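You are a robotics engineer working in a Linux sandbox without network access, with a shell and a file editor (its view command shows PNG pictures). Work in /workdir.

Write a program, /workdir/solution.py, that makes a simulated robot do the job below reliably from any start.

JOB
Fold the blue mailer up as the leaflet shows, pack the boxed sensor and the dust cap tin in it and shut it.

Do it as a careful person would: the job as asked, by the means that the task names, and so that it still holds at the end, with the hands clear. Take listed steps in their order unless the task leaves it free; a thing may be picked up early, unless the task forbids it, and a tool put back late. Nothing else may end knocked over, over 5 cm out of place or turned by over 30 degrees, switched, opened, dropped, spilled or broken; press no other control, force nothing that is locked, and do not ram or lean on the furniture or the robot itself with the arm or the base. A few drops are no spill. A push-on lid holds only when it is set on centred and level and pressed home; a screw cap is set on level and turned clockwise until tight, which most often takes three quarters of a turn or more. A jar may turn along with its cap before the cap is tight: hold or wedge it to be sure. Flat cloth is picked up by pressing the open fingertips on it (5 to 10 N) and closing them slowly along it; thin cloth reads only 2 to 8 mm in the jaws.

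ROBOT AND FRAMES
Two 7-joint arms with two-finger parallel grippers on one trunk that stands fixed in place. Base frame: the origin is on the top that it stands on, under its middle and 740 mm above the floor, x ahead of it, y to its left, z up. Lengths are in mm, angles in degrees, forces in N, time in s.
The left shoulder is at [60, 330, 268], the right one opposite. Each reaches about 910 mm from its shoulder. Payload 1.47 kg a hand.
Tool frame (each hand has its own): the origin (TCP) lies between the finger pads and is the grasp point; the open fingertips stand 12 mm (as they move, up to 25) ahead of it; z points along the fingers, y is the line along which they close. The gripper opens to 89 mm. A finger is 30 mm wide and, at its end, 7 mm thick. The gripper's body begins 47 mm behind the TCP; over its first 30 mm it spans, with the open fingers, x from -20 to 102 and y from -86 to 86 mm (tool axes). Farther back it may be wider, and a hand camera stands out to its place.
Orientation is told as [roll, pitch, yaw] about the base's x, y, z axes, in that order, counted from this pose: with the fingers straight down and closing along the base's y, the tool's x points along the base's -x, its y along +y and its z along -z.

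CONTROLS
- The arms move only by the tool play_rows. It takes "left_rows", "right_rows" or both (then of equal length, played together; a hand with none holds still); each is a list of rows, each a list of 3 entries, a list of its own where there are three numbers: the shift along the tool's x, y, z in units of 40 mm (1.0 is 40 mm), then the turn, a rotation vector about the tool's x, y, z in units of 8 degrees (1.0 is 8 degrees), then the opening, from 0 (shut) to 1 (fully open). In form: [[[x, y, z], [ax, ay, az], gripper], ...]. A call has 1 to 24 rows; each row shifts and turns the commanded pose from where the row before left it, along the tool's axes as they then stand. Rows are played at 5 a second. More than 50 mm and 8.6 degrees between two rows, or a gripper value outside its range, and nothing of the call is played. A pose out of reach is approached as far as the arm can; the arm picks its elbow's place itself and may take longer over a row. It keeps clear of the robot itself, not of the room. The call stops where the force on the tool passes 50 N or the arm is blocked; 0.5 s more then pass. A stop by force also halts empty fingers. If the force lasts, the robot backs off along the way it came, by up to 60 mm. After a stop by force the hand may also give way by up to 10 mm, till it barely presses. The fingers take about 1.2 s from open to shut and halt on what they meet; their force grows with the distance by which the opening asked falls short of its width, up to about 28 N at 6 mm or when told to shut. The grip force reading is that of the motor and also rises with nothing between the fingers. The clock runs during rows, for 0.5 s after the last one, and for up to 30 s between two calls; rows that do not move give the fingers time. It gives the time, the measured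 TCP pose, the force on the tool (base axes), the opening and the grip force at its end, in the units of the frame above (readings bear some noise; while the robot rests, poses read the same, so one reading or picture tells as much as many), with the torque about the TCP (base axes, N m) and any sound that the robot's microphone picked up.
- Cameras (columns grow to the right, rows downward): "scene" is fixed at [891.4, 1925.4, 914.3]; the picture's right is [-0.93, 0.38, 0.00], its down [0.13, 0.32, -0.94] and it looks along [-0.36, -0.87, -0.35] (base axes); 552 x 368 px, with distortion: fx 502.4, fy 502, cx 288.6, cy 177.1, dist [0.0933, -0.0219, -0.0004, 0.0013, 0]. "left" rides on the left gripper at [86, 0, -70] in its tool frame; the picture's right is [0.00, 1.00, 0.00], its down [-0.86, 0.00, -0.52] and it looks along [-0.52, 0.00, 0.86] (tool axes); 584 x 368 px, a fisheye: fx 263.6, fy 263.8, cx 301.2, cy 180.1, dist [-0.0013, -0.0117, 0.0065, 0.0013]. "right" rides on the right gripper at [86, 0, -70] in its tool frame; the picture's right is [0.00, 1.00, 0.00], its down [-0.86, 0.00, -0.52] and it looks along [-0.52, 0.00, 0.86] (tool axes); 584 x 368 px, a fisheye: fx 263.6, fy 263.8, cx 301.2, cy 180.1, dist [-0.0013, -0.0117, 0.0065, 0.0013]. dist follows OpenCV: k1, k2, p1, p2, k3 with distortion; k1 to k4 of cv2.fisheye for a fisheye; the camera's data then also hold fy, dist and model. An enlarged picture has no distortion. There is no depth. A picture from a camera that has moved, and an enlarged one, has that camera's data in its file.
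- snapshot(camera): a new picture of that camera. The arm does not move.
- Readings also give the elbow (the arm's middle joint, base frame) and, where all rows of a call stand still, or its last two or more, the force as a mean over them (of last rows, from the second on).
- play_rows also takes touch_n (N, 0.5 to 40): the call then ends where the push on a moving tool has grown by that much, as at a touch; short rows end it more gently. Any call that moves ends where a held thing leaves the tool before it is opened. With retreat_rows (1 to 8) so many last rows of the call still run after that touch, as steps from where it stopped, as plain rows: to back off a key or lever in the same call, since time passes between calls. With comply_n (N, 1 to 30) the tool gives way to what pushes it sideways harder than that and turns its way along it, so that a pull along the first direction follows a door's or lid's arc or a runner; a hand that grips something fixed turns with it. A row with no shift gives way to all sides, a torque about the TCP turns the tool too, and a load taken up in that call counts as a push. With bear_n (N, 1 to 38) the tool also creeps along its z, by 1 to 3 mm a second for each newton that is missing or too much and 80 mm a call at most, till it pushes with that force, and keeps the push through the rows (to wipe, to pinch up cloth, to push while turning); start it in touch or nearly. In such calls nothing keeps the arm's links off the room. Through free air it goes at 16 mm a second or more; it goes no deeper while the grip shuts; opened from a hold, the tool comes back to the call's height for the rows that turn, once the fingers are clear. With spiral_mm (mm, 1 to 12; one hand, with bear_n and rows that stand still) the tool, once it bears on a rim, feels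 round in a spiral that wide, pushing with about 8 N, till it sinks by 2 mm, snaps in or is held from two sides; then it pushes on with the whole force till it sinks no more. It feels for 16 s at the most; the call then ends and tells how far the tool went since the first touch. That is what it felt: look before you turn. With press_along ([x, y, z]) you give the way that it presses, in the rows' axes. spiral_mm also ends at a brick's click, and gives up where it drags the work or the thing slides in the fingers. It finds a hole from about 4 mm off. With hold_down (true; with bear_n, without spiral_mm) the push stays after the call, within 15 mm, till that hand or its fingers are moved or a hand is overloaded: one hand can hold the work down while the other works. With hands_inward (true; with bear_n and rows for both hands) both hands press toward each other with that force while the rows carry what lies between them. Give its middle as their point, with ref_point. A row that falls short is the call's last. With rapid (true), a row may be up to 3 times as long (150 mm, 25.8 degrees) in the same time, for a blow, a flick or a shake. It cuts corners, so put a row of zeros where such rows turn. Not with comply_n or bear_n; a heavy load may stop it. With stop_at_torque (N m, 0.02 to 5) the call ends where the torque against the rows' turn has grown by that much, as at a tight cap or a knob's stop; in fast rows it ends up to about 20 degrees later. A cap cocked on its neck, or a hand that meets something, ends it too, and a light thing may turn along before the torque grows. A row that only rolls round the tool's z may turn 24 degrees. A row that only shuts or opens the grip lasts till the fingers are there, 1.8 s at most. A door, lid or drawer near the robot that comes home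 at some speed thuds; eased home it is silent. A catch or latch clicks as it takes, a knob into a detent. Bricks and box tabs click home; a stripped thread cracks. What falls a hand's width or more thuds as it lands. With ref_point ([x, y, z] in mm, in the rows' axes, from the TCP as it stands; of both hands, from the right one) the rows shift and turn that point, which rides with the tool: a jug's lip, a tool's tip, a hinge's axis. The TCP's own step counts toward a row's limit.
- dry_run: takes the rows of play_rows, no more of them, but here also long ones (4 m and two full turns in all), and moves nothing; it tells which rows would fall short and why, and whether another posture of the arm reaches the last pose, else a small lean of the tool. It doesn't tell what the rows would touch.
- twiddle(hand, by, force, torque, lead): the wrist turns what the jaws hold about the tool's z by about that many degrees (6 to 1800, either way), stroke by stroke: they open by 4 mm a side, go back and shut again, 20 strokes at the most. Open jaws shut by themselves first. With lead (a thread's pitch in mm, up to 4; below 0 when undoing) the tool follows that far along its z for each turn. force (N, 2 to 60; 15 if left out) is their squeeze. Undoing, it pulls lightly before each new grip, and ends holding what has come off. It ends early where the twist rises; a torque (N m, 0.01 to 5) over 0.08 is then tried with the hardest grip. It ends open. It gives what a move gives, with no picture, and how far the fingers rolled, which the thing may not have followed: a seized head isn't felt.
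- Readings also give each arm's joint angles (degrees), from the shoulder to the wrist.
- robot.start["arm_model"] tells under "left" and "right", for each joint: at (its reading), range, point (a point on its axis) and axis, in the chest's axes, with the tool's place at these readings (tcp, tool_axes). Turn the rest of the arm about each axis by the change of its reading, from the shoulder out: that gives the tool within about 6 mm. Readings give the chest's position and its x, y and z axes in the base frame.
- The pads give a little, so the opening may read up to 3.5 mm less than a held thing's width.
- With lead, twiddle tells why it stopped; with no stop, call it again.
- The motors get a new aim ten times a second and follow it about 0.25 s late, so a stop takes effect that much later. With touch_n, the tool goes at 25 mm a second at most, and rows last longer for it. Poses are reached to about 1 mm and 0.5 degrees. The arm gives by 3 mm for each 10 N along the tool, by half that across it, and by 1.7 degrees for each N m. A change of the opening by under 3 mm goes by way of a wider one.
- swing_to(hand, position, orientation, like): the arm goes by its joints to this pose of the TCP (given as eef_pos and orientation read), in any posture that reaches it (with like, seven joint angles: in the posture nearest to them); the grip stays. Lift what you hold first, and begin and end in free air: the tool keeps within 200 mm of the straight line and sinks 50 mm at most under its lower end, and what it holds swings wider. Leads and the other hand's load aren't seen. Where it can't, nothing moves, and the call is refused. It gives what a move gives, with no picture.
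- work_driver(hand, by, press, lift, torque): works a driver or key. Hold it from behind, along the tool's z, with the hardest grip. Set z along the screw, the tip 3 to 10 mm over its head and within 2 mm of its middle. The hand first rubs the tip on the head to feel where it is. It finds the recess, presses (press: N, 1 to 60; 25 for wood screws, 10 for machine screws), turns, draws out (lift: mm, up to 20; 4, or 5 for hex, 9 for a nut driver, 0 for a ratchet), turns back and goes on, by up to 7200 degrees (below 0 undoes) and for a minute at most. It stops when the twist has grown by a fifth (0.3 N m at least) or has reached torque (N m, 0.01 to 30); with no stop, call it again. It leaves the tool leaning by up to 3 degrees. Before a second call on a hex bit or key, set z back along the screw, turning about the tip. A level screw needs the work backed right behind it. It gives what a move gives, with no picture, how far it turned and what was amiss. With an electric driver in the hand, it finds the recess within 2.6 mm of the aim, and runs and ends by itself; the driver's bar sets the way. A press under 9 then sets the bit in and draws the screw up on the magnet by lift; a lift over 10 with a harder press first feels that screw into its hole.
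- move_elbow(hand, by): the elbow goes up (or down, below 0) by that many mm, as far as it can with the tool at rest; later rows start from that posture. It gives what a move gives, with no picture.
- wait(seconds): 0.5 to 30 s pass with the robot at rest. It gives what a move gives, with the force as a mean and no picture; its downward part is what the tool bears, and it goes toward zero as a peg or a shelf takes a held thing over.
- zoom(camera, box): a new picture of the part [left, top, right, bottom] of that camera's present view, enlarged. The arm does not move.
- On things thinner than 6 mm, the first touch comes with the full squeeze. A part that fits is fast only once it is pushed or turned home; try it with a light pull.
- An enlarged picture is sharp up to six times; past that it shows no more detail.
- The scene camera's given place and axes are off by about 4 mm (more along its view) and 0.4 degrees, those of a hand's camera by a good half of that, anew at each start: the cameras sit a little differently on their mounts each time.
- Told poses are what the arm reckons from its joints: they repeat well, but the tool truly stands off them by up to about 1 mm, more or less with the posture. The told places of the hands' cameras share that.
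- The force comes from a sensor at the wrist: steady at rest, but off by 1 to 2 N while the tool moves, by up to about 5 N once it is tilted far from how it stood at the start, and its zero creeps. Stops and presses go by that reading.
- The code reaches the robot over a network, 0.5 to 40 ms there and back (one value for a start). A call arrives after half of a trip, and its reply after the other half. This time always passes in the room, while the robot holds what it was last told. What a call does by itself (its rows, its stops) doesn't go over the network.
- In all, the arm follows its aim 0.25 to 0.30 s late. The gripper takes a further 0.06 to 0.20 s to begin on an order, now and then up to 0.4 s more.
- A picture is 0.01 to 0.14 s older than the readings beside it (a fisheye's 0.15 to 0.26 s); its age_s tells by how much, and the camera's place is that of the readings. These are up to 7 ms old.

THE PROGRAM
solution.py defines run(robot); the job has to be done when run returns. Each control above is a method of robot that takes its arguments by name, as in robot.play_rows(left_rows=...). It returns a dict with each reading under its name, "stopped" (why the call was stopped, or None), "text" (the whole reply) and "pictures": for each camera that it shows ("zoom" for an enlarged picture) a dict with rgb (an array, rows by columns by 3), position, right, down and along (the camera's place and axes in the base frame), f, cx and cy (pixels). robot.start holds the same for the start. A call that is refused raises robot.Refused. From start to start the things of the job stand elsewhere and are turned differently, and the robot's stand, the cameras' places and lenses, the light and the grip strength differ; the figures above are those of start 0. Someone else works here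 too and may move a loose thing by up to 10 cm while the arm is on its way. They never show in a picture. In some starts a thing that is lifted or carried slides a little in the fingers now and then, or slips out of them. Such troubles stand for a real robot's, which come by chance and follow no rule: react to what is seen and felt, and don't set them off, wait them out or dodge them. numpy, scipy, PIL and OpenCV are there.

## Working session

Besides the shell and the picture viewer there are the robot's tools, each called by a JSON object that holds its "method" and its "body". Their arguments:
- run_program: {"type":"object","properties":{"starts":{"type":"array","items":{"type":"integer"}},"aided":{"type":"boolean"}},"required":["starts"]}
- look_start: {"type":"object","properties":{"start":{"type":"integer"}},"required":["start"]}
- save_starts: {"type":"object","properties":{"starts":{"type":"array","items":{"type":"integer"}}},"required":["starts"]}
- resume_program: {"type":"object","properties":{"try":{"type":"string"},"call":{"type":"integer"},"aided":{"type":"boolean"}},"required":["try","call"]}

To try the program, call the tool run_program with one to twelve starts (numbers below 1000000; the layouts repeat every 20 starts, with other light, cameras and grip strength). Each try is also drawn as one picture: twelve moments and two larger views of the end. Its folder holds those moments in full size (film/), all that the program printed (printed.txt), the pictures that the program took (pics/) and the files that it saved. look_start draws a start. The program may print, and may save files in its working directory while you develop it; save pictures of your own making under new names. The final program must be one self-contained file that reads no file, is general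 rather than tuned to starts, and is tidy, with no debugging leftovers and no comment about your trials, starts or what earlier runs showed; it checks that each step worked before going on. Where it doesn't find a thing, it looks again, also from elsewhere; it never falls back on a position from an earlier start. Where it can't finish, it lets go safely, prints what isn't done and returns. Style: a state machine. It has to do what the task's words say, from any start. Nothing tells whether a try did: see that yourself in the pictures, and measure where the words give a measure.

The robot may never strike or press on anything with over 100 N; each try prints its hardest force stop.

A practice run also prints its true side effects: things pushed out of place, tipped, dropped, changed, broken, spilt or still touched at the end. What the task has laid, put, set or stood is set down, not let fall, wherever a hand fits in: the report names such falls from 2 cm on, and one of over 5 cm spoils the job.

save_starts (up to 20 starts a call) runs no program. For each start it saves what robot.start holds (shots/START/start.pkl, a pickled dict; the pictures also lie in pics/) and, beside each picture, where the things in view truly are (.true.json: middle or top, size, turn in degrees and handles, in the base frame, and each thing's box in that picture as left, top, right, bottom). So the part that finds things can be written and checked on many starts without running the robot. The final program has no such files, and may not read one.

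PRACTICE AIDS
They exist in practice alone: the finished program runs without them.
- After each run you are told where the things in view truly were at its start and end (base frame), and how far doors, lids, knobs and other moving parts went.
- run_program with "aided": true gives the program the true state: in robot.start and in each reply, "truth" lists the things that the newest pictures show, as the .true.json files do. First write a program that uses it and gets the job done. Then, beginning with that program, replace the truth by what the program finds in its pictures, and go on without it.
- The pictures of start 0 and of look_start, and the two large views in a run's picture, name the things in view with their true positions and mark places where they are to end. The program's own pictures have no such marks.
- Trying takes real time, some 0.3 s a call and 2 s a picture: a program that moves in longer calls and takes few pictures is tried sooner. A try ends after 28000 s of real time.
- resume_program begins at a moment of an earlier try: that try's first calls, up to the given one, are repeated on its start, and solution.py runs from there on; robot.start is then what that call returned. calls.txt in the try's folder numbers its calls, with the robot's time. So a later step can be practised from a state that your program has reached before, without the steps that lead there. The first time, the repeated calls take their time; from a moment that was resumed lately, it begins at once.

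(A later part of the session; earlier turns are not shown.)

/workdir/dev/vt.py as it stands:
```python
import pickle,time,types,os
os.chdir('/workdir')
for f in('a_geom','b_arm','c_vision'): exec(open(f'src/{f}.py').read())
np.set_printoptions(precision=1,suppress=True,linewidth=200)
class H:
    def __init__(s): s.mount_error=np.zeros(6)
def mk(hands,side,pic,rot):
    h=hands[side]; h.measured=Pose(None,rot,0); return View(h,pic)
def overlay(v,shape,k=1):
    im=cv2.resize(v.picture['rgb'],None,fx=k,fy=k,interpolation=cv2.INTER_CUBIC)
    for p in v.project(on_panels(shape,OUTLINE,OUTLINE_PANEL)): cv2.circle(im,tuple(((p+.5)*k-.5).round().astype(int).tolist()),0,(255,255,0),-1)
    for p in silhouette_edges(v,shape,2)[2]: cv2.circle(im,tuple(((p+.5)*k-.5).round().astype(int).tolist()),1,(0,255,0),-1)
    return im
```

```bash
cd /workdir; cat src/a_geom.py src/b_arm.py
```

```text
"""Folds the blue mailer as its leaflet shows, packs the sensor and the tin, and shuts it.

Lengths are in mm and angles in degrees. The mailer's own frame has its origin under the middle
of the floor, y toward the lid and z up. A "place" is [x, y, yaw] in the base frame.
"""
import re
from collections import Counter, namedtuple
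from itertools import islice, product
from operator import itemgetter

import cv2
import numpy as np
from scipy.spatial.transform import Rotation


# ---------------------------------------------------------------- geometry

def vec(*values):
    return np.array(values, float)


def unit(v):
    return np.asarray(v, float) / np.linalg.norm(v)


def sin(angle):
    return np.sin(np.radians(angle))


def cos(angle):
    return np.cos(np.radians(angle))


def wrap(angle, period=360):
    return (angle + period / 2) % period - period / 2


def rot_x(angle):
    c, s = cos(angle), sin(angle)
    return np.array([[1, 0, 0], [0, c, -s], [0, s, c]])


def rot_y(angle):
    c, s = cos(angle), sin(angle)
    return np.array([[c, 0, s], [0, 1, 0], [-s, 0, c]])


def rot_z(angle):
    c, s = cos(angle), sin(angle)
    return np.array([[c, -s, 0], [s, c, 0], [0, 0, 1]])


def turn_matrix(rotvec):
    return Rotation.from_rotvec(rotvec, degrees=True).as_matrix()


def turn_vector(matrix):
    return Rotation.from_matrix(matrix).as_rotvec(degrees=True)


def heading(rot):
    return np.degrees(np.arctan2(rot[1, 0], rot[0, 0]))


def roll_pitch_yaw(rot):
    yaw = heading(rot)
    rest = rot_z(-yaw) @ rot
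    return np.r_[np.degrees([np.arctan2(-rest[1, 2], rest[1, 1]), np.arctan2(-rest[2, 0], rest[0, 0])]), yaw]


def distance_to_segment(points, a, b):
    along = b - a
    t = np.clip(((points - a) * along).sum(-1) / ((along * along).sum(-1) + 1e-9), 0, 1)
    return np.linalg.norm(points - a - t[..., None] * along, axis=-1)


def to_base(place, points):
    return np.asarray(points, float) @ rot_z(place[2]).T + vec(place[0], place[1], 0)


def to_local(place, points):
    return (np.asarray(points, float) - vec(place[0], place[1], 0)) @ rot_z(place[2])


first = itemgetter(0)
UP, FRONT, BACK = vec(0, 0, 1), vec(0, -1, 0), vec(0, 1, 0)
TOOL_ZERO = np.diag([-1.0, 1.0, -1.0])
FULL_GAP = 88.8
CAMERA_SEAT = vec(86, 0, -70)

# tip is the point midway between the ends of the fingers, rot the tool's axes, gap the opening.
Pose = namedtuple("Pose", "tip rot gap")


def finger_length(gap):
    """How far the fingertips stand ahead of the TCP at this opening."""
    return np.sqrt(55.0 ** 2 - (gap / 2 - 9.0) ** 2) - 29.7


def tcp_of(pose):
    return pose.tip - pose.rot[:, 2] * finger_length(pose.gap)


def tool_axes(fingers, camera):
    z = unit(fingers)
    x = unit(camera - z * np.dot(camera, z))
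    return np.column_stack([x, np.cross(z, x), z])


def upright(camera):
    return tool_axes(-UP, camera)


def shifted(pose, by):
    return pose._replace(tip=pose.tip + np.asarray(by, float))


def at_height(pose, z):
    return pose._replace(tip=vec(pose.tip[0], pose.tip[1], z))


def opened(pose, gap):
    return pose._replace(gap=gap)


def same_pose(a, b):
    return abs(a.tip - b.tip).max() < 1 and abs(a.rot - b.rot).max() < 0.01 and a.gap == b.gap


def swung(pose, rot, about):
    return Pose(about + rot @ (pose.tip - about), rot @ pose.rot, pose.gap)


def placed(place, path):
    """A path given in a thing's own frame, in the base frame."""
    return [Pose(to_base(place, p.tip), rot_z(place[2]) @ p.rot, p.gap) for p in path]


def subdivided(path, step, turn):
    """The poses after the first one, with others put in so that no step is longer than given."""
    poses = []
    for a, b in zip(path, path[1:]):
        spin = turn_vector(a.rot.T @ b.rot)
        size = max(np.linalg.norm(b.tip - a.tip) / step, np.linalg.norm(spin) / turn,
                   abs(b.gap - a.gap) / 12)
        count = max(1, int(np.ceil(size - 1e-6)))
        for t in np.arange(1, count) / count:
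            poses.append(Pose(a.tip + (b.tip - a.tip) * t, a.rot @ turn_matrix(spin * t),
                              a.gap + (b.gap - a.gap) * t))
        poses.append(b)
    return poses


class Trouble(Exception):
    """A step did not work."""


# ---------------------------------------------------------------- arms

# The trunk's post between the arms, as capsules: two ends and a radius.
POST = [(vec(0, 0, 0), vec(0, 0, 60), 47), (vec(-10, 0, 110), vec(-60, 0, 110), 55),
        (vec(-40, 0, 100), vec(-200, 0, 900), 20)]
WRIST = 247
LINK_RADII = vec(62, 62, 58, 52, 52, 55, 52, 50, 50, 50, 48, 52)
HAND_RADII = np.r_[LINK_RADII[-4:], 24, 22, 20, 20, 14, 14]


class Kinematics:
    """One arm's joints. Every method works on a stack of postures."""

    def __init__(self, start, side):
        model = start["arm_model"][side]
        chest, origin = np.array(start["chest axes"]).T, np.array(start["chest position"])
        self.zero, self.limits = np.array(model["at"]), np.array(model["range"])
        self.points = np.array(model["point"]) @ chest.T + origin
        self.axes = np.array([unit(chest @ axis) for axis in model["axis"]])
        self.tcp = chest @ model["tcp"] + origin
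        self.rot = chest @ Rotation.from_matrix(np.array(model["tool_axes"]).T).as_matrix()
        self.skews = np.array([np.cross(np.eye(3), axis) for axis in self.axes])
        self.foot = self.points[0] * vec(1, 1, 0)

    def forward(self, q):
        """The TCP, the tool's axes, and each joint's point and axis."""
        angle = (q - self.zero)[:, :, None, None]
        turns = np.eye(3) + sin(angle) * self.skews + (1 - cos(angle)) * (self.skews @ self.skews)
        rot, shift = np.tile(np.eye(3), (len(q), 1, 1)), np.zeros((len(q), 3))
        points, axes = np.empty((2, len(q), 7, 3))
        for i in range(7):
            points[:, i], axes[:, i] = rot @ self.points[i] + shift, rot @ self.axes[i]
            rot = rot @ turns[:, i]
            shift = points[:, i] - rot @ self.points[i]
        return rot @ self.tcp + shift, rot @ self.rot, points, axes

    def solve(self, pose, q, rounds):
        """The postures at this pose that lie nearest to q, and which of them reach it."""
        goal = tcp_of(pose)
        for _ in range(rounds):
            tcp, rot, points, axes = self.forward(q)
            spin = Rotation.from_matrix(pose.rot @ rot.transpose(0, 2, 1)).as_rotvec()
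            error = np.hstack([(goal - tcp) / 300, spin])
            size = np.linalg.norm(error, axis=1)
            if size.max() < 5e-4:
                break
            columns = np.concatenate([np.cross(axes, tcp[:, None] - points) / 300, axes], 2)
            damping = (1e-4 + 0.03 * np.minimum(size, 1))[:, None, None] * np.eye(6)
            push = np.linalg.solve(columns.transpose(0, 2, 1) @ columns + damping, error[..., None])
            step = np.degrees(columns @ push)[..., 0]
            step *= np.minimum(1, 30 / (abs(step).max(1, keepdims=True) + 1e-9))
            q = np.clip(q + step, *self.limits.T)
        return q, size < 5e-3

    def links(self, q):
        """The middles of balls with LINK_RADII that fill the arm, from its foot to the gripper."""
        tcp, rot, p, _ = self.forward(q)
        chain = [self.foot + UP * z + 0 * tcp for z in (50, 160, 268)]
        chain += [(p[:, 1] + p[:, 3]) / 2, p[:, 2], p[:, 3], (p[:, 3] + p[:, 4]) / 2, p[:, 4]]
        return np.stack(chain + [tcp - rot[:, :, 2] * d for d in (WRIST, 195, 145, 90)], 1)

    def room(self, q):
        """The least margin to the joints' ends, the robot itself, the table and things behind."""
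        joints = np.minimum(q - self.limits[:, 0], self.limits[:, 1] - q) * vec(1, 1, 1, 2, 1, 1, 1)
        balls = self.links(q)
        outer = balls[:, 7:]
        column = distance_to_segment(outer, self.foot, self.foot + UP * 288) - 95
        upper_arm = distance_to_segment(outer, balls[:, 2:3], balls[:, 4:5]) - 95
        post = [distance_to_segment(balls[:, 5:9], a, b) - r - 45 for a, b, r in POST]
        table = balls[:, 5:9, 2] - vec(70, 55, 45, 45)
        behind = np.maximum(balls[:, 4:7, 2] - 310, balls[:, 4:7, 0] + 80)
        return np.hstack([joints, column, upper_arm, table, behind] + post).min(1)


def hand_balls(pose):
    """The middles of balls with HAND_RADII that fill the wrist, camera, knuckles and fingers."""
    knuckle, pad, end = 33 + 0.38 * pose.gap, pose.gap / 2 + 3, finger_length(pose.gap) - 14
    local = [(0, 0, -d) for d in (WRIST, 195, 145, 90)]
    local += [(93, 0, -82), (-32, 0, -127), (0, knuckle, -52), (0, -knuckle, -52), (0, pad, end), (0, -pad, end)]
    return tcp_of(pose) + np.array(local) @ pose.rot.T


def gap_between(balls, radii, others, other_radii):
    distance = np.linalg.norm(balls[..., :, None, :] - others, axis=-1)
    return (distance - radii[:, None] - other_radii).min((-1, -2))


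def hands_gap(poses, other_poses):
    """The least room between a hand in any of the poses and one in any of the others."""
    balls = np.array([hand_balls(pose) for pose in poses])
    return min(gap_between(balls, HAND_RADII, hand_balls(pose), HAND_RADII).min() for pose in other_poses)


Plan = namedtuple("Plan", "score postures")


class Hand:
    """Moves one gripper along paths of poses, and plans postures that reach them."""

    def __init__(self, session, side):
        self.session, self.side = session, side
        self.sign = 1 if side == "left" else -1
        self.arm = Kinematics(session.reading, side)
        self.other = None
        self.gap = min(FULL_GAP, float(self.read("finger_gap")))
        self.mount_error = np.zeros(6)
        self.take_readings()

    def read(self, name):
        return np.array(self.session.reading[f"{self.side}_{name}"], float)

    @property
    def measured(self):
        rot = Rotation.from_euler("xyz", self.read("orientation"), degrees=True).as_matrix() @ TOOL_ZERO
        gap = min(FULL_GAP, float(self.read("finger_gap")))
        return Pose(self.read("eef_pos") + rot[:, 2] * finger_length(gap), rot, gap)

    @property
    def pose(self):
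        """The pose that the hand was last told."""
        return Pose(self.tcp + self.rot[:, 2] * finger_length(self.gap), self.rot, self.gap)

    @property
    def posture(self):
        return self.read("joint angles")[None]

    def take_readings(self):
        """Takes the measured pose for the commanded one; true while nothing pushes the hand."""
        self.tcp, self.rot = self.read("eef_pos"), self.measured.rot

    def play(self, rows, **options):
        reply = self.session.call("play_rows", **{f"{self.side}_rows": rows}, **options)
        if reply["stopped"] or "bear_n" in options or "out of reach" in reply["text"]:
            self.take_readings()
        return reply

    def row_to(self, pose, last_gap):
        # A very small change of the opening goes by way of a wider one, so it is put off.
        if pose.gap == last_gap or min(abs(pose.gap - self.gap), abs(pose.gap - last_gap)) >= 4:
            self.gap = pose.gap
        tcp = tcp_of(opened(pose, self.gap))
        row = [(self.rot.T @ (tcp - self.tcp) / 40).tolist(),
               (turn_vector(self.rot.T @ pose.rot) / 8).tolist(), float(self.gap / FULL_GAP)]
        self.tcp, self.rot = tcp, pose.rot
        return row

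    def move(self, path, step=35, turn=7, rest=0, **options):
        """Goes along the path, then rests for some rows. True if it ended at a touch."""
        path = list(path)
        while len(path) > 1 and same_pose(path[0], self.pose):
            path.pop(0)
        poses = subdivided([self.pose] + path, step, turn) + path[-1:] * rest
        for _ in range(len(poses) // 24 + 7):
            poses[:1] = subdivided([self.pose, poses[0]], step + 1, turn + 0.1)
            why = self.play([self.row_to(pose, path[-1].gap) for pose in poses[:24]], **options)["stopped"]
            if why and "held thing left" not in why:
                if "touch_n" in options:
                    return True
                raise Trouble(f"the {self.side} hand was stopped: {why}")
            row = re.search(r"row (\d+)", why or "row 25")
            del poses[:int(row.group(1)) - 1 if row else 0]
            if not poses:
                return False
        raise Trouble(f"the {self.side} hand keeps being stopped")

    def grip(self, gap, rest=2):
        self.move([opened(self.pose, gap)], rest=rest)

    def press_down(self, force, rows=7, **options):
        still = [[0, 0, 0], [0, 0, 0], float(self.gap / FULL_GAP)]
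        self.play([still] * rows, bear_n=force, press_along=(self.rot.T @ -UP).tolist(), **options)

    def bear(self, force):
        """Sinks from just above its work until it pushes with the force, and stays like that."""
        idle = self.read("force")[2]
        for _ in range(7):
            missing = force - (self.read("force")[2] - idle)
            if missing < 2:
                return
            self.move([shifted(self.pose, -UP * missing / 4)], step=3, rest=2)
        raise Trouble(f"the {self.side} hand finds nothing to bear on")

    def plan(self, path, beside=None):
        """The best way to follow the path, with the other arm in the postures `beside` if given."""
        wrist = tcp_of(path[0]) - path[0].rot[:, 2] * WRIST - self.arm.foot
        heading = np.degrees(np.arctan2(wrist[1], wrist[0])) * self.arm.axes[0, 2]
        seeds = [(heading - 0.7 * elbow, -20, elbow, 140, 0, 60, roll)
                 for elbow in (-60, -30, 0, 30, 60) for roll in (-120, 0, 120)]
        q, reached = self.arm.solve(path[0], np.array(seeds, float), 30)
        return self.follow(path, q[reached], beside)

    def follow(self, path, q, beside):
        """Follows the path from each of the postures q, and gives the one with the most room."""
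        steps = path[:1] + subdivided([opened(pose, 40) for pose in path], 70, 14)
        score = np.full(len(q), min(25, *map(self.hand_room, path + steps)), float)
        trail = np.empty((len(q), 0, 7))
        others = None if beside is None else self.other.arm.links(beside).reshape(-1, 3)
        for pose in steps:
            if not len(q):
                break
            after, reached = self.arm.solve(pose, q, 10)
            score = np.minimum(score, self.arm.room(after))
            if others is not None:
                score = np.minimum(score, gap_between(self.arm.links(after)[:, :-2], LINK_RADII[:-2],
                                                      others, np.tile(LINK_RADII, len(beside))) - 25)
            keep = reached & (abs(after - q).max(1) < 50) & (score > -10)
            trail = np.concatenate([trail, after[:, None]], 1)[keep]
            q, score = after[keep], score[keep]
        if not len(q):
            return Plan(-99, None)
        score -= 0.05 * abs(trail[:, 0, 2]) + 0.4 * np.maximum(abs(trail[..., 2:5:2]).max(1) - (60, 90), 0).sum(1)
        best = np.argmax(score - 0.01 * abs(trail[:, 0] - self.posture).max(1))
        return Plan(score[best], trail[best])

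    def hand_room(self, pose):
        """The hand's margin to the post, the arms' columns and the other shoulder."""
        columns = [(hand.arm.foot, hand.arm.foot + UP * 288, 60) for hand in (self, self.other)]
        balls = hand_balls(pose)
        shoulder = np.linalg.norm(balls[:4] - self.other.arm.foot - UP * 268, axis=1).min()
        trunk = min((distance_to_segment(balls[3:], a, b) - r - HAND_RADII[3:]).min() for a, b, r in POST + columns)
        return min((shoulder - 198) / 2, trunk + 8)

    def swing(self, pose, posture):
        """Goes by the joints. False if the robot finds no way."""
        try:
            reply = self.session.call("swing_to", hand=self.side, like=posture.tolist(),
                                      position=tcp_of(opened(pose, self.gap)).tolist(),
                                      orientation=roll_pitch_yaw(pose.rot @ TOOL_ZERO).tolist())
        except self.session.robot.Refused:
            return False
        self.take_readings()
        if reply["stopped"]:
            raise Trouble(f"the {self.side} hand was stopped: {reply['stopped']}")
        return True

    def travel(self, path, height):
        """Goes over `height` to the start of the path, in a posture that reaches all of it."""
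        above = opened(at_height(path[0], max(height, path[0].tip[2])), self.gap)
        work, beside = [above] + list(path), self.other.posture
        plan = self.plan(work, beside)
        if plan.postures is None:
            raise Trouble(f"the {self.side} hand cannot reach its work")
        self.take_readings()
        if self.pose.tip[2] < height - 5:
            self.move([at_height(self.pose, height)], step=48)
        enough = min(plan.score, 18) - 3
        straight = [self.pose] + subdivided([self.pose, above], 50, 20)
        if (self.follow([self.pose] + work, self.posture, beside).score < enough
                or min(map(self.hand_room, straight)) < 15
                or hands_gap(straight, [self.other.pose]) < 10):
            if not self.swing(above, plan.postures[0]):
                self.move(self.joint_way(above, plan.postures[0]), step=48, turn=8.4)
                if self.follow(work, self.posture, beside).score < enough:
                    self.swing(above, plan.postures[0])
        self.move([above, path[0]], step=48, turn=8.4)
        if np.linalg.norm(self.measured.tip - path[0].tip) > 15:
            raise Trouble(f"the {self.side} hand did not get to its work")

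    def joint_way(self, goal, posture):
        """Poses that lead to the goal as the joints would, but without sinking on the way."""
        change = posture - self.posture
        share = np.linspace(0, 1, int(abs(change).max() / 20) + 3)[1:-1]
        tcps, rots, _, _ = self.arm.forward(self.posture + change * share[:, None])
        tips = tcps + rots[:, :, 2] * finger_length(self.gap)
        tips[:, 2] = np.maximum(tips[:, 2], np.interp(share, [0, 1], [self.pose.tip[2], goal.tip[2]]))
        return [Pose(tip, rot, self.gap) for tip, rot in zip(tips, rots)] + [goal]


class Session:
    """The robot, its newest readings and the clicks that it has heard."""

    def __init__(self, robot):
        self.robot, self.reading, self.clicks = robot, robot.start, 0

    def call(self, control, **arguments):
        reply = getattr(self.robot, control)(**arguments)
        if "left_eef_pos" in reply:
            self.reading = reply
        heard = re.search(r"heard:(.*)", reply.get("text", ""))
        self.clicks += heard.group(1).count("click") if heard else 0
        return reply

    def wait(self, seconds):
        self.call("wait", seconds=seconds)
```

```bash
cd /workdir; cat src/d_paths.py src/z_dev.py
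```

```text
# ---------------------------------------------------------------- paths in the mailer's frame
# `camera` is +1 or -1 and tells on which side of a leaning hand its camera stands.
# `side` is +1 or -1 for the mailer's side at +x or -x.

FRONT_CREASE = vec(0, -HALF_DEPTH, CARD / 2)
LID_CREASE = vec(0, 53.3, 62.2)   # with the back wall upright


def leaning(point, out, lean, camera, gap, offset=0.0):
    """The hand with its wrist leaning toward `out`, and its fingers opening in that plane.

    `point` lies on the line through the fingertips, `offset` from their middle toward `out`.
    """
    out = unit(out)
    rot = tool_axes(-(sin(lean) * out + cos(lean) * UP), camera * np.cross(UP, out))
    return Pose(vec(*point) - offset * (cos(lean) * out - sin(lean) * UP), rot, gap)


def nodding(out, lean, camera=1):
    """The tool's axes with the wrist leaning toward `out`, and the fingers opening across that."""
    return tool_axes(-(sin(lean) * unit(out) + cos(lean) * UP), camera * unit(out))


def on_flap(crease, out, angle, radius):
    """The place on a raised flap's outer face at `radius` from its crease."""
    along, normal = out * cos(angle) + UP * sin(angle), out * sin(angle) - UP * cos(angle)
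    return crease + radius * along + normal * CARD / 2


def not_below(point, z):
    return vec(point[0], point[1], max(point[2], z))


def backed_off(pose, distance):
    return shifted(pose, -pose.rot[:, 2] * distance)


def pressing(x, y, out, lean, camera):
    """Shut fingers on card that lies on the table."""
    return leaning((x, y, CARD), out, lean, camera, 0, 6)


def viewing(target, azimuth, distance):
    """The hand with its camera looking steeply down at the target."""
    out = vec(cos(azimuth), sin(azimuth), 0)
    rot = tool_axes(-UP * cos(7) + out * sin(7), out)
    eye = target + distance * (out * sin(15) + UP * cos(15))
    return Pose(eye - rot @ CAMERA_SEAT + rot[:, 2] * finger_length(FULL_GAP), rot, FULL_GAP)


def at_front_edge(x, camera, reach, z):
    """The outer pad flat against the front wall's cut edge, `reach` from the crease."""
    return leaning((x, -HALF_DEPTH - reach, z), FRONT, 5, camera, 44, 22)


def front_scoop(x, camera):
    """The outer finger slips under the raised edge and folds the wall past upright; the way back."""
    def under(angle, radius, lean):
        point = on_flap(FRONT_CREASE + vec(x, 0, 0), FRONT, angle, radius)
        return leaning(not_below(point, 7.5), FRONT, lean, camera, 36, 18)

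    fold = [(0, 75, 45), (5, 56, 45), (15, 52, 45), (30, 50, 45), (45, 46, 40), (60, 44, 30),
            (75, 44, 25), (90, 44, 20), (105, 44, 20)]
    back = [(85, 44, 20), (65, 44, 20), (50, 46, 25), (50, 110, 25)]
    return ([shifted(under(0, 80, 45), UP * 20)] + [under(*step) for step in fold],
            [under(*step) for step in back])


# Where along the front wall a hand pinches it.
Grip = namedtuple("Grip", "x camera")


def pinching(grip, wall=90, gap=0):
    """The fingers on both faces of the front wall, which stands at the given angle."""
    pose = leaning((grip.x, -HALF_DEPTH, 35.5), FRONT, 0, grip.camera, gap)
    return swung(pose, rot_x(90 - wall), FRONT_CREASE)


def pinch_path(grip, wall):
    wall = max(50, wall)
    around = pinching(grip, wall, 44)
    return [backed_off(around, 50), around, pinching(grip, wall), pinching(grip)]


def heeled(grip, wall, roll, pitch, pivot):
    """The pinch that tips the whole mailer about a place on the table and so lifts its far parts."""
    pose, crease = pinching(grip, wall), FRONT_CREASE + vec(grip.x, 0, 0)
    moved = pivot + rot_y(roll) @ rot_x(-pitch) @ (crease - pivot)
    return Pose(moved + rot_y(roll) @ (pose.tip - crease), rot_y(roll) @ pose.rot, 0)


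def tilted(roll, pitch, camera):
    return rot_x(-pitch) @ rot_y(roll) @ upright(camera)


def under_lid(angle, outside=0):
    """Shut fingers that come from the -x side and bear the lid, which is in line with the back wall."""
    roll, pitch = np.interp(angle, [40, 90, 125], [-50, -35, -10]), np.interp(angle, [40, 90, 140], [0, 15, 20])
    x = np.interp(angle, [20, 60, 90], [-50, -33, -10]) - outside
    tip = vec(x, HALF_DEPTH + 185 * cos(angle), max(8, CARD / 2 + 185 * sin(angle)))
    return Pose(tip, tilted(roll, pitch, BACK), 0)


def back_wall_push():
    """Down behind the half raised wall; on the wall itself to far past upright; the way back."""
    def on_wall(angle, radius, pitch):
        rot = tilted(-5, pitch, BACK)
        return Pose(on_flap(vec(0, HALF_DEPTH, CARD / 2), BACK, angle, radius) + rot[:, 0] * 16, rot, 0)

    behind = [(48, 185, 42), (50, 120, 44), (52, 60, 44)]
    push = [(70, 58, 35), (90, 56, 25), (110, 54, 20), (130, 52, 10), (140, 50, 5), (145, 50, 0)]
    return [[on_wall(*step) for step in part] for part in (behind, push, push[-3::-1])]


def from_side(side, x, y, z):
    """Shut fingers that slant in from the side; the point is on their upper edge."""
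    return leaning((side * x, y, z), (side, 0, 0), 50, -side, 0, -6)


def ear_path(side, end):
    """From outside, the fingers sweep the front (end -1) or back ear far in; the way back."""
    def at(x, y, z=14.5):
        return from_side(side, x, end * y, z)

    def on_ear(angle, radius, z=14.5):
        x, y = 85 + radius * cos(angle) + 1.5 * sin(angle), 56 - radius * sin(angle) + 1.5 * cos(angle)
        return at(x, y + (16 if angle < 90 else -16), z)

    fold = [(0, 35), (25, 35), (50, 35), (78, 38), (100, 26, 18), (115, 30, 23), (130, 32, 25),
            (145, 34, 25), (160, 34, 25)]
    back = [(145, 34, 20), (130, 34, 16), (110, 30)]
    return ([at(175, 88, 50), at(150, 88), at(120, 88)] + [on_ear(*step) for step in fold],
            [on_ear(*step) for step in back] + [at(100, 12), at(150, 12, 50)])


def back_wall_nudge(side):
    """The way round behind the lid's wing, and the push that sets the back wall upright."""
    way = [(165, 12, 70), (148, 60, 110), (145, 110, 110), (105, 110, 110), (105, 96, 110)]
    return [from_side(side, *step) for step in way], [from_side(side, 105, 52, 110)]


def side_wall_paths(side):
    """Under the side flap; up with it; its inner half over the ears; and down inside them."""
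    out = vec(side, 0, 0)

    def under(point, lean, gap=0):
        return leaning(not_below(point, 12), out, lean, -side, gap, -gap / 2 - 6)

    entry = [under(out * 240 + UP * 52, 50), under(out * 240, 50), under(out * 196, 50)]
    rise = [under(on_flap(out * HALF_WIDTH + UP * CARD / 2, out, angle, 107), lean)
            for angle, lean in ((12, 50), (25, 50), (40, 50), (55, 45), (70, 35), (85, 25))]
    roll = [under(on_flap(out * 84 + UP * 62.6, out, angle, 44), lean, gap)
            for angle, lean, gap in ((100, 20, 0), (120, 14, 18), (140, 8, 38), (160, 4, 53))]
    tuck = [astride(side, x, z, gap) for x, z, gap in ((99, 64, 53), (97, 54, 48), (94, 40, 42), (91.5, 28, 36))]
    return entry, rise, roll, tuck


def regain_path(side, outer):
    """The outer finger sets a side wall that has sprung back upright; the inner one then takes over."""
    def behind(angle, lean, gap):
        out = vec(side, 0, 0)
        return leaning(on_flap(out * HALF_WIDTH + UP * CARD / 2, out, angle, 50), out, lean, -side, gap, gap / 2)

    push = [(outer - 14, 40, 84), (outer, 40, 84), (75, 40, 84), (85, 35, 70), (92, 25, 58), (93, 10, 52)]
    tuck = [astride(side, x, z, gap) for x, z, gap in ((88, 50, 46), (88.5, 40, 40), (90, 28, 36))]
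    return [backed_off(behind(*push[0]), 70)] + [behind(*step) for step in push], tuck


def squeeze_path(side, lean):
    """The hand rights itself as it shuts, so that the inner finger lifts the tabs over the floor."""
    def at(share, gap):
        return swung(astride(side, 90, 22, gap), rot_y(-side * lean * share), vec(side * 90, 0, 59))

    return [at(1, 38), at(1, 22 + 0.65 * lean), at(0.7, 17 + 0.4 * lean), at(0.35, 12 + 0.2 * lean), at(0, 7)]


def astride(side, x, z, gap):
    """The upright hand over a side wall, its outer pad at x."""
    return leaning((side * x, 0, z), (side, 0, 0), 0, -side, gap, gap / 2)


def sideways(side, lean):
    return tool_axes(vec(-side * sin(lean), 0, -cos(lean)), UP)


def wing_path(side):
    """A finger sweeps the wing forward and in, and the hand squeezes it to the lid; the way back."""
    def at(x, y, gap=56):
        return Pose(LID_CREASE + vec(side * x, y + gap / 2, 55), sideways(side, 70), gap)

    fold = [(175, 44), (110, 44), (110, 4), (107, -18), (99, -33), (86, -38), (72, -38, 46),
            (60, -33, 40), (48, -25, 30), (46, -11.5, 13)]
    back = [(46, -40, 48), (56, -66, 78), (160, -66, 78)]
    return [at(*step) for step in fold], [at(*step) for step in back]


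def tuck_path(side):
    """From the side, the hand pinches the tuck flap and bends it forward; the way back."""
    def at(x, angle, gap, give):
        tip = LID_CREASE + rot_x(-give) @ (UP * LID_DEPTH + rot_x(angle) @ vec(side * x, 0, 35))
        return Pose(tip, rot_x(angle - give) @ sideways(side, 90), gap)

    fold = [(150, 0, 50, 0), (50, 0, 50, 0)] + [(50, a, 0, min(7, a / 6)) for a in range(0, 111, 22)]
    back = [(50, 85, 0, 5), (50, 60, 0, 0), (50, 60, 36, 0), (140, 60, 36, 0)]
    return [at(*step) for step in fold], [at(*step) for step in back]


def on_lid(angle, from_ridge, lean, gap):
    """The back finger on the outside of the lid, which is `angle` forward of upright."""
    point = on_flap(LID_CREASE, BACK, 90 + angle, LID_DEPTH - from_ridge)
    return leaning(point, BACK, lean, 1, gap, gap / 2)


def shut_paths(lid):
    """The open hand takes lid and tuck flap as a V, swings the flap in, and presses the lid home."""
    def on_tuck(angle, radius):
        return on_flap(LID_CREASE + UP * LID_DEPTH, BACK, 90 + angle, radius)

    def front_finger(angle, gap):
        return leaning(on_tuck(angle, 35), BACK, 25, 1, gap, -gap / 2)

    def both(angle, from_ridge, radius):
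        back, front = on_flap(LID_CREASE, BACK, 90, LID_DEPTH - from_ridge), on_tuck(angle, radius)
        span = front - back
        return leaning((back + front) / 2, BACK, np.degrees(np.arctan2(span[2], -span[1])), 1,
                       np.linalg.norm(span))

    catch = [shifted(front_finger(30, 52), (0, 15, 25)), front_finger(30, 52), front_finger(55, 52),
             front_finger(80, 50), both(100, 22, 35), both(118, 25, 33)]
    swing = [swung(catch[-1], rot_x(angle), LID_CREASE) for angle in range(10, 67, 8) if angle > lid]
    home = [(66, 25, -30, 46), (68, 27, -10, 66), (75, 30, 0, 66), (84, 32, 0, 66), (93, 32, 0, 66)]
    return [swung(pose, rot_x(lid), LID_CREASE) for pose in catch], swing, [on_lid(*step) for step in home]


def way_between(start, goal, turn):
    """Places from start to goal; the shift is made early, the turn evenly."""
    share = np.linspace(0, 1, max(int(abs(turn) / 10), 4) + 1)[1:, None]
    return np.hstack([start[:2] + (goal[:2] - start[:2]) * np.minimum(1, 1.5 * share), start[2] + turn * share])


def carry_path(places, grip):
    return [placed(place, [shifted(pinching(grip), UP)])[0] for place in places]




# ======== dev hooks
import builtins,pickle,time,traceback,os,copy
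np.set_printoptions(precision=1,suppress=True,linewidth=250)
_log=open('log.txt','w'); _T0=time.time(); D={'calls':0,'truth':{},'fresh':[],'looks':0,'job':None}
def print(*a): builtins.print(*a,file=_log,flush=True)
TN={'front':'front wall','back':'back wall','lid':'lid','tuck':'tuck flap'}
for _s,_n in(('-','left'),('+','right')):
    TN.update({'front ear'+_s:_n+' front ear','back ear'+_s:_n+' back ear','outer'+_s:_n+' outer wall','top'+_s:_n+' wall top','inner'+_s:_n+' inner wall','wing'+_s:_n+' lid wing'})
def _short(c): return ''.join(w[0] for w in c.split())+(c[-1] if c[-1] in'+-' else '')
_call=Session.call
def call(s,control,**kw):
    try: r=_call(s,control,**kw); D['calls']+=1
    except s.robot.Refused as e:
        print('    refused',control,str(e)[:100],kw.get('hand'),np.round(kw.get('position',[0])),np.round(kw.get('like',[0]))); raise
    if 'truth' in r and control=='snapshot':
        tr=r['truth']; tr=tr.get('things',tr) if isinstance(tr,dict) else tr
        for t in tr: n=t['name'].replace('blue mailer ',''); D['truth'][n]=t; D['fresh'].append(n)
    where=lambda:'/'.join(f.name for f in traceback.extract_stack()[:-2] if f.name not in('call','play','move','run','work','<module>','step','f','_run_code','_run_module_as_main'))[-60:]
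    if r.get('stopped') and not('touch_n' in kw): print('    STOP',r['t'],r['stopped'][:70],where())
    if 'out of reach' in r.get('text',''): print('    REACH',r['t'],where(),[l[:200] for l in r['text'].split('\n') if 'reach' in l],[np.round(r[h+'_joint angles']) for h in('left','right') if h+'_rows' in kw],[np.round(r[h+'_eef_pos']) for h in('left','right') if h+'_rows' in kw])
    m=re.search(r'heard:(.*)',r.get('text',''))
    if m: print('    heard',r['t'],m.group(1)[:60])
    if VERBOSE==2 and control!='snapshot': print(f"    {control} t{r['t']} L{np.round(r['left_force'])} z{r['left_eef_pos'][2]} R{np.round(r['right_force'])} z{r['right_eef_pos'][2]}",where()[-28:],[l[:150] for l in r['text'].split('\n') if 'bear' in l or 'push' in l or 'press' in l])
    elif control=='play_rows':
        h='left' if 'left_rows' in kw else 'right'; F=np.array(r[h+'_force'])
        if VERBOSE or (np.linalg.norm(F)>32 and 'bear_n' not in kw): print(f"    {h[0]} t{r['t']} F{F.round()} gap{r[h+'_finger_gap']}",where())
    return r
Session.call=call
_snap=Workbench.snap
def snap(s,hands=None): D['fresh']=[]; return _snap(s,hands)
Workbench.snap=snap
def tplace(n): t=D['truth'][n]; return vec(*t['centre'][:2],t['yaw'])
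_fit=fit_mailer
def fit_mailer(views,shape,spread,hands=()):
    f=_fit(views,shape,spread,hands); D['looks']+=1; j=D['job']; T=D['truth']; fr=D['fresh']
    e=''
    if 'blue mailer' in fr or 'inside' in fr:
        if 'blue mailer' in fr:
            p=tplace('blue mailer'); e=f"err{np.r_[to_local(p,(*f.shape[:2],0))[:2],wrap(f.shape[2]-p[2])]}"+(f" tilt{T['blue mailer']['tilt']}" if T['blue mailer'].get('tilt') else '')
    seen=D.setdefault('seen',{}); cur={c:(a,T[TN[c]]['now'] if TN[c] in fr else seen.get(c,(0,0))[1]) for c,a in zip(CREASES,f.shape[3:])}
    ch={c:v for c,v in cur.items() if abs(v[0]-seen.get(c,(0,0))[0])>4 or abs(v[1]-seen.get(c,(0,0))[1])>2}; seen.update(ch)
    ang=' '.join(f"{_short(c)}{a:.0f}/{t:.0f}" if TN[c] in fr else f"{_short(c)}{a:.0f}" for c,(a,t) in ch.items())
    print(f"  L{D['looks']} t{j.session.reading['t']:.0f} {f.shape[:3].round()} {e} ag{f.agreement:.2f} o{f.overlap:.0f} d{f.doubt[:2].max():.1f} {ang}")
    pickle.dump(([(v.hand.side,v.picture,v.tool,v.hand.mount_error) for v in views],shape,spread,f.shape,{n:T[n] for n in fr}),open(f"look{D['looks']}.pkl",'wb'))
    return f
_fi=fit_item
def fit_item(view,item,guess,foot=0.0):
    p,sh=_fi(view,item,guess,foot); t=D['truth'].get(item.name) if item.name in D['fresh'] else None
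    print(f"  item {item.name} {p.round()} share{sh:.2f}",f"err{(p-tplace(item.name))[:2]} z{t['centre'][2]} tilt{t['tilt']}" if t else '',f"in box {to_local(D['job'].mailer.place,(*p[:2],0))[:2]}" if foot else ''); return p,sh
def peek(tag):
    j=D['job']; D['fresh']=[]; j.session.call('snapshot',camera='scene'); T=D['truth']; fr=D['fresh']
    b=f"{tplace('blue mailer').round()}" if 'blue mailer' in fr else ''
    last=D.setdefault('last',{}); now={c:T[TN[c]]['now'] for c in CREASES if TN[c] in fr}; ch={c:a for c,a in now.items() if abs(a-last.get(c,0))>1.5}; last.update(ch)
    if 'blue mailer' in fr and T['blue mailer'].get('tilt'): b+=f" tilt{T['blue mailer']['tilt']}"
    if b==last.get('b'): b=''
    else: last['b']=b
    print(f"   <{tag}> t{j.session.reading['t']:.0f} {b}",' '.join(f"{_short(c)}{a:.0f}" for c,a in ch.items()))
def _peeked(fn):
    def f(h,*a,**k):
        c=traceback.extract_stack()[-2]
        if c.name in PEEK and fn.__name__=='move' and any(w in c.line for w in SPLIT):
            path=list(a[0]); k.pop('touch_n',0) if 'NOTOUCH' in SPLIT else 0
            for i,p in enumerate(path):
                kk=dict(k)
                if i<len(path)-1: kk.pop('rest',0)
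                r=fn(h,[p],*a[1:],**kk); peek(f"{c.line[10:24]}#{i} F{(h.read('force')@rot_z(D['job'].mailer.place[2])).round()} O{(h.other.read('force')@rot_z(D['job'].mailer.place[2])).round()} g{h.measured.gap:.0f}")
                if r: break
            return r
        r=fn(h,*a,**k)
        if c.name in PEEK: peek(f"{c.line[5:34]} F{(h.read('force')@rot_z(D['job'].mailer.place[2])).round()} O{(h.other.read('force')@rot_z(D['job'].mailer.place[2])).round()} g{h.measured.gap:.0f} z{h.measured.tip[2]:.0f}")
        return r
    return f
Hand.move=_peeked(Hand.move); Hand.press_down=_peeked(Hand.press_down); Hand.bear=_peeked(Hand.bear)
_travel=Hand.travel
def travel(h,path,height):
    if VERBOSE: 
        p=h.plan([opened(at_height(path[0],max(height,path[0].tip[2])),h.gap)]+list(path),h.other.posture); print('    travel',h.side,h.pose.tip,h.posture[0].round(),'->',path[0].tip,round(p.score),None if p.postures is None else p.postures[0].round())
    _travel(h,path,height)
    if VERBOSE: print('    arrived',h.posture[0].round())
Hand.travel=travel
def _wrap_state(name,fn):
    def step(job,*a):
        print(f"== {name} call{D['calls']} t{job.session.reading['t']} real{time.time()-_T0:.0f}")
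        if not FAKE:
            s=job.session; keep=s.robot; s.robot=None; v=job.views; job.views=[]; rd=s.reading; s.reading={k:x for k,x in rd.items() if k not in('pictures','truth')}
            save_state(job,name); s.robot=keep; job.views=v; s.reading=rd
        if name in STOP_AT: raise SystemExit
        return fn(job,*a)
    return step
class _P(pickle.Pickler):
    def persistent_id(s,o): return o.__name__ if isinstance(o,type) and globals().get(o.__name__) is o and o.__module__==__name__ else None
class _U(pickle.Unpickler):
    def persistent_load(s,n): return globals()[n]
def save_state(job,name):
    with open(f"state{D['calls']}.pkl",'wb') as f: _P(f).dump((job,name))
for _n,(_f,_a,_x) in list(STATES.items()): STATES[_n]=(_wrap_state(_n,_f),_a,_x)
def run(robot):
    if 'arm_model' in robot.start and not RESUME: job,state=Job(robot),'find the things'
    else:
        opts=[(_U(open(f'/workdir/runs/{r}/state{n}.pkl','rb')).load(),n) for r,n in RESUME]
        (job,state),D['calls']=min(opts,key=lambda o:abs(o[0][0].session.reading['t']-robot.start['t'])); job.session.robot=robot; job.__dict__.setdefault('front_rest',89); job.retry=0
    D['job']=job
    try: work(job,state)
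    except SystemExit: pass
    except Exception: print(traceback.format_exc())
    print('end t',job.session.reading['t'],'real',round(time.time()-_T0))
```

```bash
cd /workdir; ls runs | tail -12; ls runs/057_start14 | grep -v "look\|state" | head -20; ls runs/057_start14/pics | tail -50 | tr '\n' ' '; grep -n "== fold the right wing" -A80 runs/057_start14/log.txt | cut -c1-200 | head -90; cat dev/ov.py
```

```text
054_start6
054_start7
055_start13
056_start13
057_start0
057_start13
057_start14
057_start16
057_start18
057_start2
057_start5
057_start6
calls.txt
film
film.png
log.txt
pics
printed.txt
solution.py
606_right.json 606_right.png 614_left.json 614_left.png 615_right.json 615_right.png 622_left.json 622_left.png 623_right.json 623_right.png 644_left.json 644_left.png 645_right.json 645_right.png 649_left.json 649_left.png 650_right.json 650_right.png 662_left.json 662_left.png 663_right.json 663_right.png 666_left.json 666_left.png 667_right.json 667_right.png 670_left.json 670_left.png 671_right.json 671_right.png 682_left.json 682_left.png 683_right.json 683_right.png 686_left.json 686_left.png 687_right.json 687_right.png 690_left.json 690_left.png 691_right.json 691_right.png 702_left.json 702_left.png 703_right.json 703_right.png 706_left.json 706_left.png 707_right.json 707_right.png 103:== fold the right wing call522 t740.6 real1393
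104-  L48 t742 [258. -31.  70.] err[0.5 0.9 0.2] ag0.90 o48497 d0.5 
105-  L49 t749 [257. -30.  70.] err[0.9 2.5 0.2] ag0.82 o56793 d0.2 
106-  L50 t757 [271. -81.  60.] err[ 0.   0.3 -0. ] ag0.86 o42950 d0.8 
107-  L51 t761 [271. -80.  60.] err[0.6 0.9 0.3] ag0.86 o49393 d0.3 
108-== fold the tuck flap call551 t782.9 real1480
109-  L52 t787 [271. -81.  60.] err[-0.2  0.4  0.2] ag0.88 o53581 d0.2 b91/91 l0/-1 w+93/95
110-  L53 t803 [268. -82.  60.] err[-2.6  1.7  0.1] ag0.84 o55664 d0.3 w+100/95
111-  L54 t814 [268.  85. 120.] err[ 2.9 -1.3  0.3] tilt1 ag0.86 o49404 d0.4 w+95/95
112-== fold the left wing call578 t833.7 real1584
113-== check the flaps call584 t850.6 real1626
114-  L55 t867 [267.  83. 120.] err[1.6 0.  0.2] ag0.91 o14385 d0.5 t52/54 w-101/99
115-== shut the lid call593 t866.8 real1659
116-  L56 t873 [267.  84. 120.] err[ 2.6 -0.4  0.3] ag0.97 o16440 d0.5 
117-  L57 t908 [259.  78. 120.] err[ 1.4 -0.5 -0.1] ag0.77 o6247 d0.5 l55 t90/51
118-  L58 t908 [259.  79. 120.] err[ 1.4 -0.5 -0.1] ag0.80 o6221 d0.5 t100/51
119-  L59 t908 [259.  78. 120.] err[ 1.3 -0.5  0.1] ag0.95 o6759 d0.5 t52/51
120-  L60 t908 [259.  78. 120.] err[ 1.3 -0.5  0.1] ag0.94 o6770 d0.5 
121-  L61 t908 [259.  78. 120.] err[ 1.3 -0.4  0.1] ag0.94 o6773 d0.5 
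122-  L62 t915 [259.  78. 120.] err[ 0.9 -0.5 -0.1] ag0.93 o30448 d0.4 l54/54
123-Could not shut the lid: the lid does not stay shut.
124-== shut the lid call614 t915.4 real1729
125-  L63 t921 [258.  79. 120.] err[ 1.9 -0.4  0. ] ag0.90 o23133 d0.5 w-97/98
126-  L64 t951 [232.  63. 120.] err[ 0.9 -0.5  0.4] ag0.80 o5919 d0.5 t90
127-  L65 t951 [232.  63. 120.] err[ 0.9 -0.4  0.4] ag0.80 o5888 d0.5 t100
128-  L66 t951 [232.  63. 121.] err[ 0.9 -0.4  0.5] ag0.94 o6408 d0.5 t53
129-  L67 t951 [232.  63. 121.] err[ 0.9 -0.3  0.5] ag0.94 o6409 d0.5 
130-  L68 t951 [232.  63. 121.] err[ 0.9 -0.3  0.5] ag0.95 o6413 d0.5 
131-  L69 t959 [232.  63. 120.] err[ 0.4 -0.3  0.5] ag0.95 o30333 d0.4 
132-Could not shut the lid: the lid does not stay shut.
133-== shut the lid call633 t959.4 real1780
134-  L70 t965 [231.  64. 121.] err[ 1.8 -0.3  0.6] ag0.91 o23054 d0.5 
135-  L71 t996 [204.  47. 121.] err[ 1.2 -0.3  0. ] ag0.74 o5020 d0.5 l91 t90
136-  L72 t996 [204.  47. 121.] err[ 1.2 -0.3  0. ] ag0.81 o5537 d0.5 l52 t100 w-92
137-  L73 t996 [204.  47. 121.] err[ 1.1 -0.3  0.1] ag0.96 o6054 d0.5 t53
138-  L74 t996 [204.  47. 121.] err[ 1.1 -0.2  0.1] ag0.96 o6059 d0.5 
139-  L75 t996 [204.  47. 121.] err[ 1.1 -0.2 -0.3] ag0.59 o2128 d0.5 b85 l-8
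140-  L76 t1004 [204.  47. 121.] err[ 1.  -0.4  0.1] ag0.94 o31035 d0.4 b90/91 l54/54
141-Could not shut the lid: the lid does not stay shut.
142-Not done: shut the lid.
143-end t 1004.0 real 1834
# overlay of logged looks: ov.py run n1 n2 ...
import sys; exec(open('/workdir/dev/vt.py').read())
def load(run,n):
    vs,shape,spread,fit,T=pickle.load(open(f'/workdir/runs/{run}/look{n}.pkl','rb')); hands={'left':H(),'right':H()}; V=[]
    for side,pic,rot,me in vs: hands[side].mount_error=me; V.append(mk(hands,side,pic,rot))
    return V,shape,spread,fit,T
if __name__=='__main__':
    rows=[]
    for n in sys.argv[2:]:
        V,shape,spread,fit,T=load(sys.argv[1],n); rows.append(np.hstack([overlay(v,fit) for v in V[:2]]))
    cv2.imwrite('/tmp/a.png',np.vstack(rows)[...,::-1])
```

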